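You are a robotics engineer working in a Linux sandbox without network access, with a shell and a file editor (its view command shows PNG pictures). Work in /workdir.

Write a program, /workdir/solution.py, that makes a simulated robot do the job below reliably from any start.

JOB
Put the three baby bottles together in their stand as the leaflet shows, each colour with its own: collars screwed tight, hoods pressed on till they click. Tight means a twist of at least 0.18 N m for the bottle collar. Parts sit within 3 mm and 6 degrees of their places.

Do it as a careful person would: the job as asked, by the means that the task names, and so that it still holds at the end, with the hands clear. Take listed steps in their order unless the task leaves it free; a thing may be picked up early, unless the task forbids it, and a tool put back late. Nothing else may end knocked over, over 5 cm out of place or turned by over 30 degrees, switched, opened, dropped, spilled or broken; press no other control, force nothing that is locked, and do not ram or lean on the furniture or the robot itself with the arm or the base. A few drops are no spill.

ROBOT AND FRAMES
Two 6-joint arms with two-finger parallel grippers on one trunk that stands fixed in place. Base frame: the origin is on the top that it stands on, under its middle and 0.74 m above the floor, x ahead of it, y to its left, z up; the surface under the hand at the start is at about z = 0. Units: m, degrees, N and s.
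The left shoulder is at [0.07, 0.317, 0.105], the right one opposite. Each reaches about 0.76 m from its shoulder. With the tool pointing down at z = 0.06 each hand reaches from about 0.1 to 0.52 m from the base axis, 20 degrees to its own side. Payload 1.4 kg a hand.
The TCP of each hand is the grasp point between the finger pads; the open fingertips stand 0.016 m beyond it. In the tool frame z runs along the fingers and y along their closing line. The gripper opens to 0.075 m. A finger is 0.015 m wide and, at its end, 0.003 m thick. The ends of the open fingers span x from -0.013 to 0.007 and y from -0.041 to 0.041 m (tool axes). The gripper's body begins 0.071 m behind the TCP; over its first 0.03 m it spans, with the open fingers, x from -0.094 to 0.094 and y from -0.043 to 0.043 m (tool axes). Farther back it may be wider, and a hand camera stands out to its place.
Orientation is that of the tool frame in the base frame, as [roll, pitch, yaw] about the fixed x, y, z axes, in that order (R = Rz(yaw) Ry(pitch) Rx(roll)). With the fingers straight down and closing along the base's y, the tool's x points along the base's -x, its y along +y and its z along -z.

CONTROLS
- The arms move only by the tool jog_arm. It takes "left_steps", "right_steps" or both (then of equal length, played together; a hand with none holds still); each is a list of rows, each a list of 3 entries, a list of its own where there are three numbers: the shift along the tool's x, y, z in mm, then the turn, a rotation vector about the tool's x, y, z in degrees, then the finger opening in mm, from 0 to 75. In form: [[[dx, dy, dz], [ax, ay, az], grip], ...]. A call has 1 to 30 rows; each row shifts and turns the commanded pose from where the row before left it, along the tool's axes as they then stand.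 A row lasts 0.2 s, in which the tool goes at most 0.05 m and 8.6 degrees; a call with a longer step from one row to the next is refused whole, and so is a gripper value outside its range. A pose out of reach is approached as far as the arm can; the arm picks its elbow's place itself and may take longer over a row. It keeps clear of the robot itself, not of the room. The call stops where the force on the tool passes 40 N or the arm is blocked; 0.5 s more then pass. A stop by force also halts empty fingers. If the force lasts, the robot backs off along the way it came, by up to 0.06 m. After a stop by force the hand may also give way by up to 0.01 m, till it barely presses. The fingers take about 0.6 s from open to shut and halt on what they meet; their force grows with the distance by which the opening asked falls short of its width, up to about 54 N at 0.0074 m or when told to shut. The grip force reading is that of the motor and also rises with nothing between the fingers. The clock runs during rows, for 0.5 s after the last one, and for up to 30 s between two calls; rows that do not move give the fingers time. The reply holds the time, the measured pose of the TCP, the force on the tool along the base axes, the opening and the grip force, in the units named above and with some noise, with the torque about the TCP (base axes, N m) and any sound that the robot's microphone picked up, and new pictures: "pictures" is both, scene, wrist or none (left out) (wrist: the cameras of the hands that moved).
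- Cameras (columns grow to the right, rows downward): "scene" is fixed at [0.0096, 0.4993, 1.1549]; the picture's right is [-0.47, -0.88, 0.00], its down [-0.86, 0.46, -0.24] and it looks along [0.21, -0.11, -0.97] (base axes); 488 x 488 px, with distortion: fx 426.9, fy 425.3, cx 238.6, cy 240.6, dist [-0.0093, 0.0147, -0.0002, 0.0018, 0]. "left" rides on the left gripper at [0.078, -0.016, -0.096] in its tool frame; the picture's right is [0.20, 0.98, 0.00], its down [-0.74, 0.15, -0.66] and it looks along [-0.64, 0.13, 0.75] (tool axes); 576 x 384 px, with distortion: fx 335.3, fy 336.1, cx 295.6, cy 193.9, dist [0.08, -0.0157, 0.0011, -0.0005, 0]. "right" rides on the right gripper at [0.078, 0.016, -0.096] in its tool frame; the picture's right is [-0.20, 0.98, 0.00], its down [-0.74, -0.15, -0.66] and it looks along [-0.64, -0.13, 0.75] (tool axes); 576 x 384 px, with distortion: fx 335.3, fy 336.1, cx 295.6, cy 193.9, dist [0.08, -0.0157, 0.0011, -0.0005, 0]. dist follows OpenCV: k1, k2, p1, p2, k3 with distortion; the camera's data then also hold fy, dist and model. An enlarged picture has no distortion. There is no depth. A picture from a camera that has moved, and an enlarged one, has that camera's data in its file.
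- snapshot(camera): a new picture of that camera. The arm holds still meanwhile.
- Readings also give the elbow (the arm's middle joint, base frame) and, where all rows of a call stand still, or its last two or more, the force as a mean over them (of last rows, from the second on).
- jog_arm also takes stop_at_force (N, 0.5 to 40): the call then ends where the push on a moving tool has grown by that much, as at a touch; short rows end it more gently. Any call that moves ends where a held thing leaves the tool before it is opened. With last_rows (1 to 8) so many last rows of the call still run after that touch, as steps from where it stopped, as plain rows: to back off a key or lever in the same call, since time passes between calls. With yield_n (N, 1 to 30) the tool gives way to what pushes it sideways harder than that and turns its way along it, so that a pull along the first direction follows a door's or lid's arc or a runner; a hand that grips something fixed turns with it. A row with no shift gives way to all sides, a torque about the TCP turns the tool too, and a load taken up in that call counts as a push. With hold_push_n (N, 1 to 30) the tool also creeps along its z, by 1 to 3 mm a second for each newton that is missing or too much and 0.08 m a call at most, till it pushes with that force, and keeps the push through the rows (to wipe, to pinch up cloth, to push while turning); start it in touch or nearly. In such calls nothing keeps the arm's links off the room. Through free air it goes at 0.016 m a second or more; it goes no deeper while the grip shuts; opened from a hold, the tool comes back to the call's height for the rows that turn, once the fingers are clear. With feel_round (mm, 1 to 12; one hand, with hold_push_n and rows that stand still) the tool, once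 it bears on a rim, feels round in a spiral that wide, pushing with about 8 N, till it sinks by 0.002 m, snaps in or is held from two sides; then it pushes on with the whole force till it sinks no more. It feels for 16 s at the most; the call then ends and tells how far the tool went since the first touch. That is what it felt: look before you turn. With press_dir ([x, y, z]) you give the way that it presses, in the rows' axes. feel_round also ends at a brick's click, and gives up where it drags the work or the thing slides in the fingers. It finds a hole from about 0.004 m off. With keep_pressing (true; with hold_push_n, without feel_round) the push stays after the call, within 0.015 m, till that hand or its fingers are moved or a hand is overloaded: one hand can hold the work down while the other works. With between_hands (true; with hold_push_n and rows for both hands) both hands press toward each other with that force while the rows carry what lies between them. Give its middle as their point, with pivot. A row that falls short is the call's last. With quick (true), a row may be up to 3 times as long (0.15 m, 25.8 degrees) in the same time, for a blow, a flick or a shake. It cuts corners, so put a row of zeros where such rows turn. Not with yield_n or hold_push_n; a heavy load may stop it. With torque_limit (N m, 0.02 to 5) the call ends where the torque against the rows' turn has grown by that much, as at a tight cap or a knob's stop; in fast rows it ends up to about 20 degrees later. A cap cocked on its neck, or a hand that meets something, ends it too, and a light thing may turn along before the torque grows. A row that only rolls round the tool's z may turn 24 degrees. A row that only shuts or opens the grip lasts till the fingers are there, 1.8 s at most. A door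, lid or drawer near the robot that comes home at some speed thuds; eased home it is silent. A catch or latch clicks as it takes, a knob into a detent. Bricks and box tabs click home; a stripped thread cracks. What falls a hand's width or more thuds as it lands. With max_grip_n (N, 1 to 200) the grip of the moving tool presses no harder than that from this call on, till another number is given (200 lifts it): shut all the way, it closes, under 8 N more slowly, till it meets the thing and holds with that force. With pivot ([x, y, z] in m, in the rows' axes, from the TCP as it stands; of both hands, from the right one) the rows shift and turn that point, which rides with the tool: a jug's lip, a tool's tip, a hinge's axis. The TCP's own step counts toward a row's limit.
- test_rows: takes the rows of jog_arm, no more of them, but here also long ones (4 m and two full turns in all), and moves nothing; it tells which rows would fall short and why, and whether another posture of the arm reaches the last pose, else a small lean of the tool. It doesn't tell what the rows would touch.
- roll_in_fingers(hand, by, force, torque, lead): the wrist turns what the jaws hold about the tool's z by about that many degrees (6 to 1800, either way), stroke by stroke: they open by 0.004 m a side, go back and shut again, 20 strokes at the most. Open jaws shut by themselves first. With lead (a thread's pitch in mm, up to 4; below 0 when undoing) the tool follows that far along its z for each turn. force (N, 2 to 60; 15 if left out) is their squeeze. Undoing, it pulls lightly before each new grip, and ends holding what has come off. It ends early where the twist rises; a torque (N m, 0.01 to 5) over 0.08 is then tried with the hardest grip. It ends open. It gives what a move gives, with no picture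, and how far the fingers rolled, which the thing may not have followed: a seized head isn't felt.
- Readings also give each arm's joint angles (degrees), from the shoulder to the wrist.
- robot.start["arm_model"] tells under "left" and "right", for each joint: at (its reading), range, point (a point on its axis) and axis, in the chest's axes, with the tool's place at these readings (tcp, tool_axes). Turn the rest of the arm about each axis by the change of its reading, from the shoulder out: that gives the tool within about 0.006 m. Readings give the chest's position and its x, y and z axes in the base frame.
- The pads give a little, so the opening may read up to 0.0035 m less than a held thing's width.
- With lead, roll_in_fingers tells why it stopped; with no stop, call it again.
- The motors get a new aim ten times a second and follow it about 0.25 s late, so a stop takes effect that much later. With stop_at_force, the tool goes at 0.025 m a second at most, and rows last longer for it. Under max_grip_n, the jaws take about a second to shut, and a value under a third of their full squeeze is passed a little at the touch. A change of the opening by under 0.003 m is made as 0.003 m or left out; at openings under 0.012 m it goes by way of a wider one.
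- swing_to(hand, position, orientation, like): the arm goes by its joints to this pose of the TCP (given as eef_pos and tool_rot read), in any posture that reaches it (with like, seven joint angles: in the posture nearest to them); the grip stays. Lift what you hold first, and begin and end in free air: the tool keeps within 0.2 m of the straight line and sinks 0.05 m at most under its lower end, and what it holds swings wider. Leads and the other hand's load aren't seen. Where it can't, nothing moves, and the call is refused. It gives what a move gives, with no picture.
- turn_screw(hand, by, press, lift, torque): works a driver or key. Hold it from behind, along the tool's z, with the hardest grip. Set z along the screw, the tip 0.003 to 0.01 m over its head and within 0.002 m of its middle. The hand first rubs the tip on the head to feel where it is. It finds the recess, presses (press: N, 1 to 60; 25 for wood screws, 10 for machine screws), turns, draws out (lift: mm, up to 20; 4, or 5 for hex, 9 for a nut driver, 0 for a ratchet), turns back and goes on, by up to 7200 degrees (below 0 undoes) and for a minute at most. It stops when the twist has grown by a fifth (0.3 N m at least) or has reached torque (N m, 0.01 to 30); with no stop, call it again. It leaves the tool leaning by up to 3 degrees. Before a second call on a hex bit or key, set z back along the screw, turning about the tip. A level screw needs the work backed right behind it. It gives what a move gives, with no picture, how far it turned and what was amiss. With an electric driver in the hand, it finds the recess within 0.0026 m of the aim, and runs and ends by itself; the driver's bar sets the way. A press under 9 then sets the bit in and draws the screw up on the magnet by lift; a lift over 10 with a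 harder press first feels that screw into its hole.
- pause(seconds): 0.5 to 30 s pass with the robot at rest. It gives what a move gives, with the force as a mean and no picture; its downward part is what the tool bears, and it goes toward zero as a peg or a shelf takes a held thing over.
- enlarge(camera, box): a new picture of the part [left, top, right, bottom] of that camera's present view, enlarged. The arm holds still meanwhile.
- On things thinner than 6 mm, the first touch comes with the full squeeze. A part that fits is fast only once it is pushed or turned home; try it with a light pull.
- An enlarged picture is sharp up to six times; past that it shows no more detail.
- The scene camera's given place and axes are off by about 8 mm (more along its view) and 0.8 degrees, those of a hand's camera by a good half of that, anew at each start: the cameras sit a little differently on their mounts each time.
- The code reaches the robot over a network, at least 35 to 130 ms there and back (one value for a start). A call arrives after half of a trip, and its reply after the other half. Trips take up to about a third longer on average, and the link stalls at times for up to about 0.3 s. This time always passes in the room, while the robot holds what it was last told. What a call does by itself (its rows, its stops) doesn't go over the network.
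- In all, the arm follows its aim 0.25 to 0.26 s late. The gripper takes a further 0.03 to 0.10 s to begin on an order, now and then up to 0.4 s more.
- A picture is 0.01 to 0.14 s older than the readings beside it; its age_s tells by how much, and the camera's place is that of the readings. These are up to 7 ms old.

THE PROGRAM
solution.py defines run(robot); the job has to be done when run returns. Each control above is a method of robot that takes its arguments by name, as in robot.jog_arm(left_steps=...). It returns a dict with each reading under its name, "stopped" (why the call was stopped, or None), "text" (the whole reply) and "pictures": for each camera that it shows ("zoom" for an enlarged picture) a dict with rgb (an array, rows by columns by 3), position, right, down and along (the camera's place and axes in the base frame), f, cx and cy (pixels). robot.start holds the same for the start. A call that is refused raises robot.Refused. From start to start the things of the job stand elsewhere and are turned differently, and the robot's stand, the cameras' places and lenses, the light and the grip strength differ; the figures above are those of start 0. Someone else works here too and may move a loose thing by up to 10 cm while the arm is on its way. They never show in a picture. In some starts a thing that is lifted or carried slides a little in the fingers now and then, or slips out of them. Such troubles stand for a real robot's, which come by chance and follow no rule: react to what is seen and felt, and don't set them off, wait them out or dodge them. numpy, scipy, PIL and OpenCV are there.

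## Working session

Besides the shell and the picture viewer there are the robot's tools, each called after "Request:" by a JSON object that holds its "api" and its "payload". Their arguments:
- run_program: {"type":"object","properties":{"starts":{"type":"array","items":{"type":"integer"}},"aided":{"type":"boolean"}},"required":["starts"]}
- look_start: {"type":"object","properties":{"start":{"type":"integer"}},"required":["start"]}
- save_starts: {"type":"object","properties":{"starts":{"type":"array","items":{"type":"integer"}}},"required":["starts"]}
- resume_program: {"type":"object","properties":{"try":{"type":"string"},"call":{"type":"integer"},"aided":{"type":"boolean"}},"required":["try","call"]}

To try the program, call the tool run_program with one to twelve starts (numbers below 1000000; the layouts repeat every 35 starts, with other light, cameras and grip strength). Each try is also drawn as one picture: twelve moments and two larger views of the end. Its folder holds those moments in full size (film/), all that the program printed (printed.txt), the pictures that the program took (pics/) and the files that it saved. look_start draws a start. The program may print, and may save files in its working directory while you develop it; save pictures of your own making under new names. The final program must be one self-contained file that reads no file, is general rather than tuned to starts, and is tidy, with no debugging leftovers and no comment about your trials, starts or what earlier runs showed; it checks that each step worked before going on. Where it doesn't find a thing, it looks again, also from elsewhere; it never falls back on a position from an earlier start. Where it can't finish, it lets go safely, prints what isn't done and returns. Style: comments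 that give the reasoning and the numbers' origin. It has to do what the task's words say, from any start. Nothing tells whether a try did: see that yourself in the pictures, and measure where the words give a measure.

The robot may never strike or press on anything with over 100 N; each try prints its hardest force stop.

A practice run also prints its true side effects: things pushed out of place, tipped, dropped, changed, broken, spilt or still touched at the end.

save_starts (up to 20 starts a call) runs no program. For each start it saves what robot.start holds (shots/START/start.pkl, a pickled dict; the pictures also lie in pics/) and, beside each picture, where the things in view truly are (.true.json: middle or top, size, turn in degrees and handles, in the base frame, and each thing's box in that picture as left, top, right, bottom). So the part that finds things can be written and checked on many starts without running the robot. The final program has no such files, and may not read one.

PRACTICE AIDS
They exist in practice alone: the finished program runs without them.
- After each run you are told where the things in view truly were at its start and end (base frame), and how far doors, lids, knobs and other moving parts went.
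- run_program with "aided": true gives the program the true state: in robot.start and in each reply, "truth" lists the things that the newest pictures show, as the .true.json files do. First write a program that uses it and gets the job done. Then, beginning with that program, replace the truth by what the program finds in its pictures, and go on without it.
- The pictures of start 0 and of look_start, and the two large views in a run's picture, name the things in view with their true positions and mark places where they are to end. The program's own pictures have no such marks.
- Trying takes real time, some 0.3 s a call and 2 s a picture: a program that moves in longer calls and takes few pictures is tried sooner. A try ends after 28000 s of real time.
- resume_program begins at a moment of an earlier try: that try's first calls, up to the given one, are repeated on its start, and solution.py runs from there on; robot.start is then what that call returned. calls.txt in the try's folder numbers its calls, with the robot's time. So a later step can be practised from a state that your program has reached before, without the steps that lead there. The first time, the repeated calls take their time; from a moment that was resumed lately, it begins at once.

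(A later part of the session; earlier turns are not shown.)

```bash
cd /workdir; ls; ls runs src dev; wc -l src/*.py dev/*.py
```

```text
dev
pics
runs
shots
solution.py
src
start0
v
dev:
S.py
__pycache__
base.py
err.py
fing.py
hello.py
kin0.py
mk.py
mont.py
pp.sh
prof.py
t.py
t2.py
truths.py
vis0.py
xp.py

runs:
003_start0
004_start1
005_start1
006_start1
006_start2
006_start30
007_start1
008_start1
009_start1
010_start1
011_start1
012_start1
013_start1
014_start1
015_start1
016_start1
016_start106
016_start36
016_start71
st_a.pkl
st_b.pkl
st_c.pkl
st_d.pkl
st_e.pkl
st_f.pkl
st_g.pkl
st_h.pkl
st_i.pkl
st_j.pkl
st_k.pkl
st_l.pkl
st_m.pkl
st_n.pkl
st_o0.pkl
st_o1.pkl
st_o2.pkl
st_o3.pkl
st_p0.pkl
st_p1.pkl
st_p2.pkl
st_p3.pkl
st_q.pkl
st_r.pkl
st_s.pkl
st_t.pkl
st_u.pkl

src:
00_head.py
10_kin.py
15_parts.py
30_map.py
40_plan.py
45_arm.py
   65 src/00_head.py
   67 src/10_kin.py
   32 src/15_parts.py
   12 src/30_map.py
  126 src/40_plan.py
  109 src/45_arm.py
  411 dev/S.py
   90 dev/base.py
   45 dev/err.py
   58 dev/fing.py
    1 dev/hello.py
   31 dev/kin0.py
    4 dev/mk.py
   14 dev/mont.py
   73 dev/prof.py
   14 dev/t.py
    8 dev/t2.py
   13 dev/truths.py
  172 dev/vis0.py
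   89 dev/xp.py
 1434 total
```

```bash
cd /workdir; cat src/00_head.py src/10_kin.py src/15_parts.py src/30_map.py
```

```text
import cv2
import numpy as np
from scipy.spatial.transform import Rotation

rad, deg, norm = np.radians, np.degrees, np.linalg.norm
UP = np.array([0., 0., 1.])
SIDES = ("left", "right")


class Trouble(Exception):
    """A step did not come out as it should; the caller looks again and tries anew."""


# ------------------------------------------------------------------------------ geometry

def unit(v):
    return v / np.maximum(norm(v, axis=-1, keepdims=True), 1e-12)


def about(axis, angle):
    """Rotation matrices round coordinate axis 0, 1 or 2."""
    angle = np.asarray(angle, float)
    i, j = (axis + 1) % 3, (axis + 2) % 3
    R = np.zeros(angle.shape + (3, 3))
    R[..., axis, axis] = 1
    R[..., i, i] = R[..., j, j] = np.cos(angle)
    R[..., j, i] = np.sin(angle)
    R[..., i, j] = -R[..., j, i]
    return R


def turn(vector):
    return Rotation.from_rotvec(vector).as_matrix()


def turn_of(R):
    return Rotation.from_matrix(R).as_rotvec()


def apply(R, v):
    return (R @ np.asarray(v)[..., None])[..., 0]


def angle_between(a, b):
    return np.arccos(np.clip(np.sum(a * b, -1), -1, 1))


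def swing(a, b):
    """The least rotation that takes direction a to direction b."""
    return turn(unit(np.cross(a, b) + 1e-12) * angle_between(a, b))


def frame(axis):
    """Some right-handed frame whose z is the axis."""
    x = unit(np.cross([0., 1, 0] if abs(axis[1]) < .9 else [1., 0, 0], axis))
    return np.column_stack([x, np.cross(axis, x), axis])


def leaning(azimuth, lean, roll=0.):
    """Tool that points down, leant toward the azimuth; at roll 0 its camera is underneath."""
    return about(2, azimuth) @ about(1, np.pi - np.asarray(lean)) @ about(2, roll)


def ramp(x, low, high):
    return np.clip((x - low) / (high - low), 0, 1)


# ------------------------------------------------------------------------------ kinematics
# Lengths and ranges are those of robot.start["arm_model"], with the angles counted so that
# both arms are alike: R = Rz(q0) Ry(q1 + q2 + q3) Rx(q4) Rz(q5).

BASE = {"left": np.array([.06, .3, 0]), "right": np.array([.06, -.3, 0])}
SHOULDER_OUT, SHOULDER_UP = .02, .105
UPPER_ARM, FOREARM, FOREARM_BEND, WRIST = .264, .25226, rad(13.76), .074
TCP = np.array([.044, 0, .1663])                    # from the wrist point, in tool axes
LOWEST = {"left": rad([-173, -88, 2, -88, -88, -118]), "right": rad([-148, -88, 2, -88, -88, -118])}
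HIGHEST = {"left": rad([148, 118, 175, 88, 88, 118]), "right": rad([173, 118, 175, 88, 88, 118])}


def chain(side, q):
    """A point on each joint's axis, the six axes and the tool's axes, for any stack of postures."""
    q = np.asarray(q)
    heading = about(2, q[..., 0])
    pitch = q[..., 1] + q[..., 2] + q[..., 3]
    points = [BASE[side] + 0 * q[..., :3], BASE[side] + heading @ [SHOULDER_OUT, 0, SHOULDER_UP]]
    for length, lean in ((UPPER_ARM, q[..., 1]), (FOREARM, q[..., 1] + q[..., 2] - FOREARM_BEND),
                         (WRIST, pitch)):
        points.append(points[-1] + length * (heading @ about(1, lean))[..., 2])
    wrist = heading @ about(1, pitch)
    R = wrist @ about(0, q[..., 4]) @ about(2, q[..., 5])
    axes = [heading[..., 2]] + 3 * [heading[..., 1]] + [wrist[..., 0], R[..., 2]]
    return np.stack(points + points[-1:], -2), np.stack(axes, -2), R


def forward(side, q):
    points, _, R = chain(side, q)
    return points[..., 5, :] + R @ TCP, R


def inverse(side, p, R):
    """The elbow-up posture for a tool pose; NaN where the wrist is out of reach."""
    w = p - R @ TCP - BASE[side]
    heading = np.arctan2(w[..., 1], w[..., 0])
    M = about(2, -heading) @ R
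    pitch = np.arctan2(M[..., 0, 2], M[..., 2, 2]) % (2 * np.pi)
    r = np.hypot(w[..., 0], w[..., 1]) - SHOULDER_OUT - WRIST * np.sin(pitch)
    z = w[..., 2] - SHOULDER_UP - WRIST * np.cos(pitch)
    c = (r * r + z * z - UPPER_ARM ** 2 - FOREARM ** 2) / (2 * UPPER_ARM * FOREARM)
    bend = np.where(abs(c) < 1, np.arccos(np.clip(c, -1, 1)), np.nan)
    lean = np.arctan2(r, z) - np.arctan2(FOREARM * np.sin(bend), UPPER_ARM + FOREARM * c)
    elbow = bend + FOREARM_BEND
    return np.stack([heading, lean, elbow, pitch - lean - elbow,
                     -np.arcsin(np.clip(M[..., 1, 2], -1, 1)),
                     np.arctan2(M[..., 1, 0], M[..., 1, 1])], -1)


def jacobian(side, q, point):
    """Shift of a point that rides on the tool (rows 0-2) and the tool's turn (3-5) per joint."""
    points, axes, _ = chain(side, q)
    return np.concatenate([np.cross(axes, point[..., None, :] - points), axes], -1).swapaxes(-1, -2)


def weight_torque(side, q):
    """Torque of the arm's weight on each joint. The masses (kg) are rough ones for an arm of
    this size: they only give the sag its shape, its amount is fitted."""
    points, axes, R = chain(side, q)
    middles = (points[..., 1:5, :] + points[..., 2:, :]) / 2
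    middles = np.concatenate([middles, (points[..., 5, :] + R @ [.005, 0, .07])[..., None, :]], -2)
    weights = -9.81 * np.array([1.47, .98, .47, .4, .7])
    carried = np.triu(np.ones((6, 6)))[:, 1:] * weights
    lever = carried @ middles - carried.sum(1)[:, None] * points
    return np.sum(axes * np.cross(lever, UP), -1)


# ------------------------------------------------------------------------------ the parts
# Every part is a solid of revolution. OUTLINE: (radius, height) in mm up its opaque skin,
# measured on enlarged pictures. BULK: cylinders (radius, from, to) in mm that enclose it.
# A part's place is the middle of its foot, its axis points to its top.

OUTLINE = {
    "bottle": [(26, 54.7), (26, 82.6)],              # the rest of it is clear plastic
    "vent": [(0, 0), (3, 0), (4, 1), (4, 47.3), (15, 66.8), (15, 71), (18.4, 71), (18.4, 79.3),
             (8.6, 79.3), (8.6, 83), (0, 83)],
    "teat": [(0, 0), (18.5, 0), (18.5, 2.5), (13.8, 2.5), (13.8, 10.2), (12.9, 13), (6.4, 20.6),
             (5.2, 24), (6.2, 31.5), (5.6, 33.8), (3, 36.6), (0, 37)],
    "collar": [(20, 0), (25.4, 0), (26.1, 1.2), (26.1, 18.8), (25.5, 19.4), (22.3, 19.4), (22.5, 25.7),
               (21.6, 26.7), (14.5, 26.7), (14.5, 24.7), (20, 24.7), (20, 0)],
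    "hood": [(0, 0), (25.8, 0), (25.8, 40.7), (19.8, 46.6), (0, 46.6)],
    "ring": [(26.5, 0), (31, 0), (31, 23), (27.7, 23), (26.5, 21.4), (26.5, 0)]}
BULK = {"bottle": [(26, 0, 92), (19, 92, 110)], "vent": [(4.5, 0, 50), (11, 50, 61), (18.5, 61, 83)],
        "teat": [(18.5, 0, 2.5), (14, 0, 17), (6.5, 17, 37)], "collar": [(26.1, 0, 27)],
        "hood": [(26, 0, 47)], "ring": [(31, -8, 23)], "peg": [(8.5, -44, 0)]}
BOARD = .008                                        # thickness of the boards and the stand's plate


class Thing:
    def __init__(self, kind, colour, place, axis):
        self.kind, self.colour, self.place, self.axis = kind, colour, place, axis

    def __str__(self):
        return f"{self.colour} {self.kind}"

    def at(self, height):
        return self.place + height * self.axis


# ------------------------------------------------------------------------------ the arms' faults
# What separates an arm's readings from the truth, and the size to expect of each: the joints'
# zero offsets, their sag per N m, half their play, and the shift and turn of the camera's mount.

OFFSET, SAG, PLAY, MOUNT_SHIFT, MOUNT_TURN = (slice(a, b) for a, b in ((0, 6), (6, 12), (12, 18), (18, 21), (21, 24)))
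FAULT_SPREAD = np.r_[rad([2] * 6), rad([1e-3, .15, .2, .5, 1, 1e-3]), rad([.15] * 6), [.005] * 3, rad([.5] * 3)]


def joint_error(side, motors, slack, faults):
    return faults[..., OFFSET] + faults[..., SAG] * weight_torque(side, motors) + faults[..., PLAY] * slack
```

```bash
cd /workdir; cat src/40_plan.py src/45_arm.py
```

```text
# ------------------------------------------------------------------------------ keeping clear
# The hand is a heap of balls in tool axes, the things in the room are cylinders.

# Sections through a finger in mm, from its outline in the hand's pictures: z, least and most x,
# and how far its inner and outer face lie beyond half the opening.
FINGER = np.array([(16, -5.1, 6, 0, 2.7), (9.4, -11.7, 6, 0, 3.9), (-10.9, -30.2, 6.1, .9, 7.5),
                   (-48.6, -66.2, 6, 3.6, 23.3), (-57, -90, 7, 3, 27)])


def finger_balls():
    balls = []
    for z in (14.5, 10.5, 5, -2, -10, -20, -33, -48):
        x0, x1, y0, y1 = (np.interp(-z, -FINGER[:, 0], FINGER[:, i]) for i in (1, 2, 3, 4))
        r = (y1 - y0) / 2
        count = int((x1 - x0 - 2 * r) / max(5, 1.5 * r)) + 2
        balls += [(x, y0 + r, z, r) for x in np.linspace(x0 + r, x1 - r, count)]
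    return np.array(balls) / 1000


FINGER_BALLS = finger_balls()


def hand_balls(side, opening, load=None):
    """Fingers, body, camera stalk and whatever is held (a Thing in tool axes): rows x, y, z, r."""
    y = .016 if side == "right" else -.016
    finger = FINGER_BALLS + [0, opening / 2, 0, 0]
    balls = [finger, finger * [1, -1, 1, 1],
             [(x, s * .028, -.075, .018) for x in (-.078, -.044, -.01) for s in (-1, 0, 1)],
             [(-.044, 0, z, .045) for z in (-.11, -.14, -.17)],
             [(.082, y, -.1, .019), (.055, y / 2, -.11, .016), (.025, 0, -.115, .018)]]
    for r, low, high in BULK[load.kind] if load else ():
        heights = np.linspace(low + r / 2, high - r / 2, int((high - low) / max(r, 12)) + 1)
        balls.append([(*load.at(h / 1000), 1.1 * r / 1000) for h in heights])
    return np.concatenate(balls)


def link_balls(side, q):
    """Balls along the upper arm, forearm and wrist, in the base frame."""
    points = chain(side, q)[0]
    along = np.array([.25, .5, .75, 1])[:, None]
    balls = [points[..., i, None, :] * (1 - along) + points[..., i + 1, None, :] * along for i in (1, 2)]
    return np.concatenate(balls + [points[..., 4:5, :]], -2), np.full(9, .045)


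class Room:
    """What an arm has to keep clear of."""

    def __init__(self, things, rods, leaflet):
        rows = [(*t.at((low + high) / 2000), *t.axis, r / 1000, (high - low) / 2000)
                for t in things for r, low, high in BULK[t.kind]]
        rows += [(*(a + b) / 2, *unit(b - a), r, norm(b - a) / 2) for a, b, r in rods]
        self.solids, self.leaflet = np.array(rows), leaflet

    def gap(self, points, radii, most=.04):
        """The least free space (up to `most`) round each set of balls in a stack; not the table's."""
        x_foot, y_low, y_high = self.leaflet
        x, y, z = np.moveaxis(points, -1, 0)
        gaps = np.maximum(np.maximum((x_foot - x) * .87 + z * .5, z - .28), np.maximum(y_low - y, y - y_high))
        gaps = np.minimum(gaps - radii, most).reshape(-1)
        flat, radii = points.reshape(-1, 3), np.broadcast_to(radii, x.shape).reshape(-1)
        reach = np.hypot(self.solids[:, 6], self.solids[:, 7]) + most
        apart = (flat * flat).sum(1)[:, None] - 2 * flat @ self.solids[:, :3].T + (self.solids[:, :3] ** 2).sum(1)
        i, j = np.nonzero(apart < (reach + radii[:, None]) ** 2)
        v, solid = flat[i] - self.solids[j, :3], self.solids[j]
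        h = (v * solid[:, 3:6]).sum(1)
        out, over = np.sqrt(np.maximum(apart[i, j] - h * h, 0)) - solid[:, 6], abs(h) - solid[:, 7]
        d = np.minimum(np.maximum(out, over), 0) + np.hypot(np.maximum(out, 0), np.maximum(over, 0))
        np.minimum.at(gaps, i, d - radii[i])
        return gaps.reshape(x.shape).min(-1)

    def gap_at(self, side, q, balls, floor=BOARD):
        """Free space round arm and hand in each posture: to things, table and the arm's own foot."""
        p, R = forward(side, q)
        hand = p[..., None, :] + balls[:, :3] @ R.swapaxes(-1, -2)
        links, thickness = link_balls(side, q)
        points, radii = np.concatenate([hand, links], -2), np.r_[balls[:, 3], thickness]
        own = np.hypot(norm(hand[..., :2] - BASE[side][:2], axis=-1), np.maximum(hand[..., 2] - .11, 0)) - .06
        for k in range(3):
            own = np.minimum(own, norm(hand - links[..., k, None, :], axis=-1) - .04)
        return np.minimum(np.minimum(self.gap(points, radii), (own - balls[:, 3]).min(-1)),
                          (points[..., 2] - radii).min(-1) - floor)


def steps_between(side, q0, q1, shift, angle):
    """Postures on the joints' straight way, no farther apart than a shift and a turn of the tool."""
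    fine = np.linspace(0, 1, 25)
    p, R = forward(side, q0 + fine[:, None] * (q1 - q0))
    cost = np.maximum(norm(np.diff(p, axis=0), axis=1) / shift,
                      norm(turn_of(R[:-1].swapaxes(1, 2) @ R[1:]), axis=1) / angle)
    cost = np.r_[0, np.cumsum(np.maximum(cost, abs(q1 - q0).max() / 24 / (1.5 * angle)) + 1e-9)]
    t = np.interp(np.linspace(0, cost[-1], int(cost[-1]) + 2), cost, fine)
    return q0 + t[1:, None] * (q1 - q0)


def route(side, q0, q1, room, balls, margin=.025):
    """Corners of a way with `margin` of free space; near its ends, with what the ends have."""
    ends = room.gap_at(side, np.array([q0, q1]), balls)
    tips = forward(side, np.array([q0, q1]))[0]

    def clear(a, b):
        q = steps_between(side, a, b, .015, .1)
        away = norm(forward(side, q)[0][:, None] - tips, axis=-1)
        return (room.gap_at(side, q, balls) >= np.minimum((ends - .002 + .15 * away).min(1), margin)).all()

    if clear(q0, q1):
        return [q1]
    # Corners are drawn round the straight way, with the arm raised more often than not.
    chance = np.random.default_rng(0)
    corners = q0 + chance.uniform(-.1, 1.1, (500, 1)) * (q1 - q0)
    corners += chance.uniform(.15, 1, (500, 1)) * chance.normal([0, -.3, -.2, -.1, 0, 0], [.3, .4, .4, .4, .25, .25], (500, 6))
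    corners = corners[((corners > LOWEST[side] + .08) & (corners < HIGHEST[side] - .08)).all(1)]
    corners = corners[room.gap_at(side, corners, balls) > margin]
    corners = corners[np.argsort(norm(corners - q0, axis=1) + norm(corners - q1, axis=1))][:120]
    firsts, seconds = [], []
    for q in corners:
        out, back = clear(q0, q), clear(q, q1)
        if out and back:
            return [q, q1]
        for a, b in [(q, b) for b in seconds[:3] if out] + [(a, q) for a in firsts[:3] if back]:
            if clear(a, b):
                return [a, b, q1]
        firsts += [q] * int(out)
        seconds += [q] * int(back)
    raise Trouble(f"no free way for the {side} arm")


# ------------------------------------------------------------------------------ driving an arm

class Arm:
    """One arm. Poses and postures are the true ones, that is the readings put right by `faults`."""

    def __init__(self, robot, side):
        self.robot, self.side = robot, side
        self.faults = np.zeros(len(FAULT_SPREAD))
        self.slack = np.zeros(6)                    # which flank of its play each joint rests on
        self.grip, self.load = .075, None
        self.read(robot.start)
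        self.aim = self.motors.copy()               # the posture that the motors were last given

    def read(self, reply):
        self.reply = reply
        R = Rotation.from_euler("xyz", self.reading("tool_rot"), degrees=True).as_matrix()
        j = self.reading("joint angles")
        coarse = rad([j[0], j[1], j[3], j[4], j[5] - 90, j[6]])
        if self.side == "left":
            coarse *= [-1, 1, 1, 1, -1, -1]
        # The pose is given more finely than the joint angles are.
        fine = inverse(self.side, self.reading("eef_pos"), R)
        self.motors = fine if abs(fine - coarse).max() < .02 else coarse
        self.opening = float(self.reading("opening"))

    def reading(self, name):
        return np.array(self.reply[f"{self.side}_{name}"])

    def posture(self):
        return self.motors + joint_error(self.side, self.motors, self.slack, self.faults)

    def pose(self):
        return forward(self.side, self.posture())

    def motors_for(self, q):
        return q - joint_error(self.side, q - self.faults[OFFSET], 0, self.faults)

    def leeway(self, q):
        """How far (rad) each posture of a stack is from the ends of the joints; -1 if there is none."""
        m = self.motors_for(q)
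        room = np.minimum(m - LOWEST[self.side], HIGHEST[self.side] - m)
        room[..., 2] = np.minimum(room[..., 2], m[..., 2] - FOREARM_BEND - rad(12))     # arm stretched
        return np.nan_to_num(room.min(-1), nan=-1)

    def balls(self, opening=None):
        return hand_balls(self.side, self.opening if opening is None else opening, self.load)

    def play(self, aims, rest=0, **options):
        """Send the motors through these postures; True if nothing stopped them."""
        aims = np.array([self.aim, *aims] + rest * [aims[-1] if len(aims) else self.aim])
        p, R = forward(self.side, aims)
        back = R[:-1].swapaxes(1, 2)
        rows = [[shift.tolist(), angle.tolist(), 1000 * self.grip] for shift, angle in
                zip(1000 * apply(back, np.diff(p, axis=0)), deg(turn_of(back @ R[1:])))]
        before = self.motors
        for first in range(0, len(rows), 30):
            self.read(self.robot.jog_arm(**{f"{self.side}_steps": rows[first:first + 30]}, **options))
            if self.reply["stopped"]:
                break
        stopped = bool(self.reply["stopped"])
        # A joint rests on the flank that its last sizeable move pushed it to.
        way = np.r_[[before], [] if stopped else aims[1:].reshape(-1, 6)].reshape(-1, 6) if not stopped else before[None]
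        for j in range(6):
            far = np.nonzero(abs(way[:, j] - self.motors[j]) > rad(1))[0]
            moved = self.motors[j] - way[far[-1] if len(far) else 0, j]
            self.slack[j] = np.clip(self.slack[j] - moved / rad(.2), -1, 1)
        self.aim = self.motors.copy() if stopped else aims[-1]
        return not stopped

    def follow(self, corners, pace=1., **options):
        """Go through true postures, each joint straight from one to the next."""
        aims = [self.aim]
        for q in corners:
            aims += list(steps_between(self.side, aims[-1], self.motors_for(q), .046 * pace, rad(8) * pace))
        # Half steps at both ends keep the start and the stop soft.
        if len(aims) > 3:
            aims = [aims[0], .6 * aims[0] + .4 * aims[1], *aims[1:-1], .3 * aims[-2] + .7 * aims[-1], aims[-1]]
        return self.play(aims[1:], **options)

    def line(self, p, R, step=.01):
        """True postures along the straight line from here to a pose."""
        p0, R0 = self.pose()
        w = turn_of(R @ R0.T)
        t = np.linspace(0, 1, int(max(norm(p - p0) / step, norm(w) / (5 * step))) + 2)[1:, None]
        return inverse(self.side, p0 + t * (p - p0), turn(t * w) @ R0)

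    def slide(self, p, R, step=.015, **options):
        """Move straight to a pose, `step` in each row."""
        q = self.line(p, R, step)
        if self.leeway(q).min() < -.02:
            raise Trouble(f"the {self.side} arm does not reach")
        # The motors' present lag behind their aim is carried at first and let go along the way.
        lag = (self.aim - self.motors_for(self.posture())) * np.linspace(1, 0, len(q) + 1)[1:, None]
        return self.play(self.motors_for(q) + lag, **options)

    def trim(self, p, R, within=.0007, tries=3):
        """Friction leaves the tool short of its aim: aim beyond by what is missing."""
        goal = inverse(self.side, p, R)
        for _ in range(tries):
            now, R_now = self.pose()
            if norm(now - p) < within and norm(turn_of(R_now.T @ R)) < 15 * within or np.isnan(goal).any():
                break
            self.play([self.aim + np.clip(.9 * (goal - self.posture()), -.025, .025)], rest=1)

    def set_grip(self, opening, force=200):
        self.grip = opening
        self.play([], rest=1, max_grip_n=force)
```

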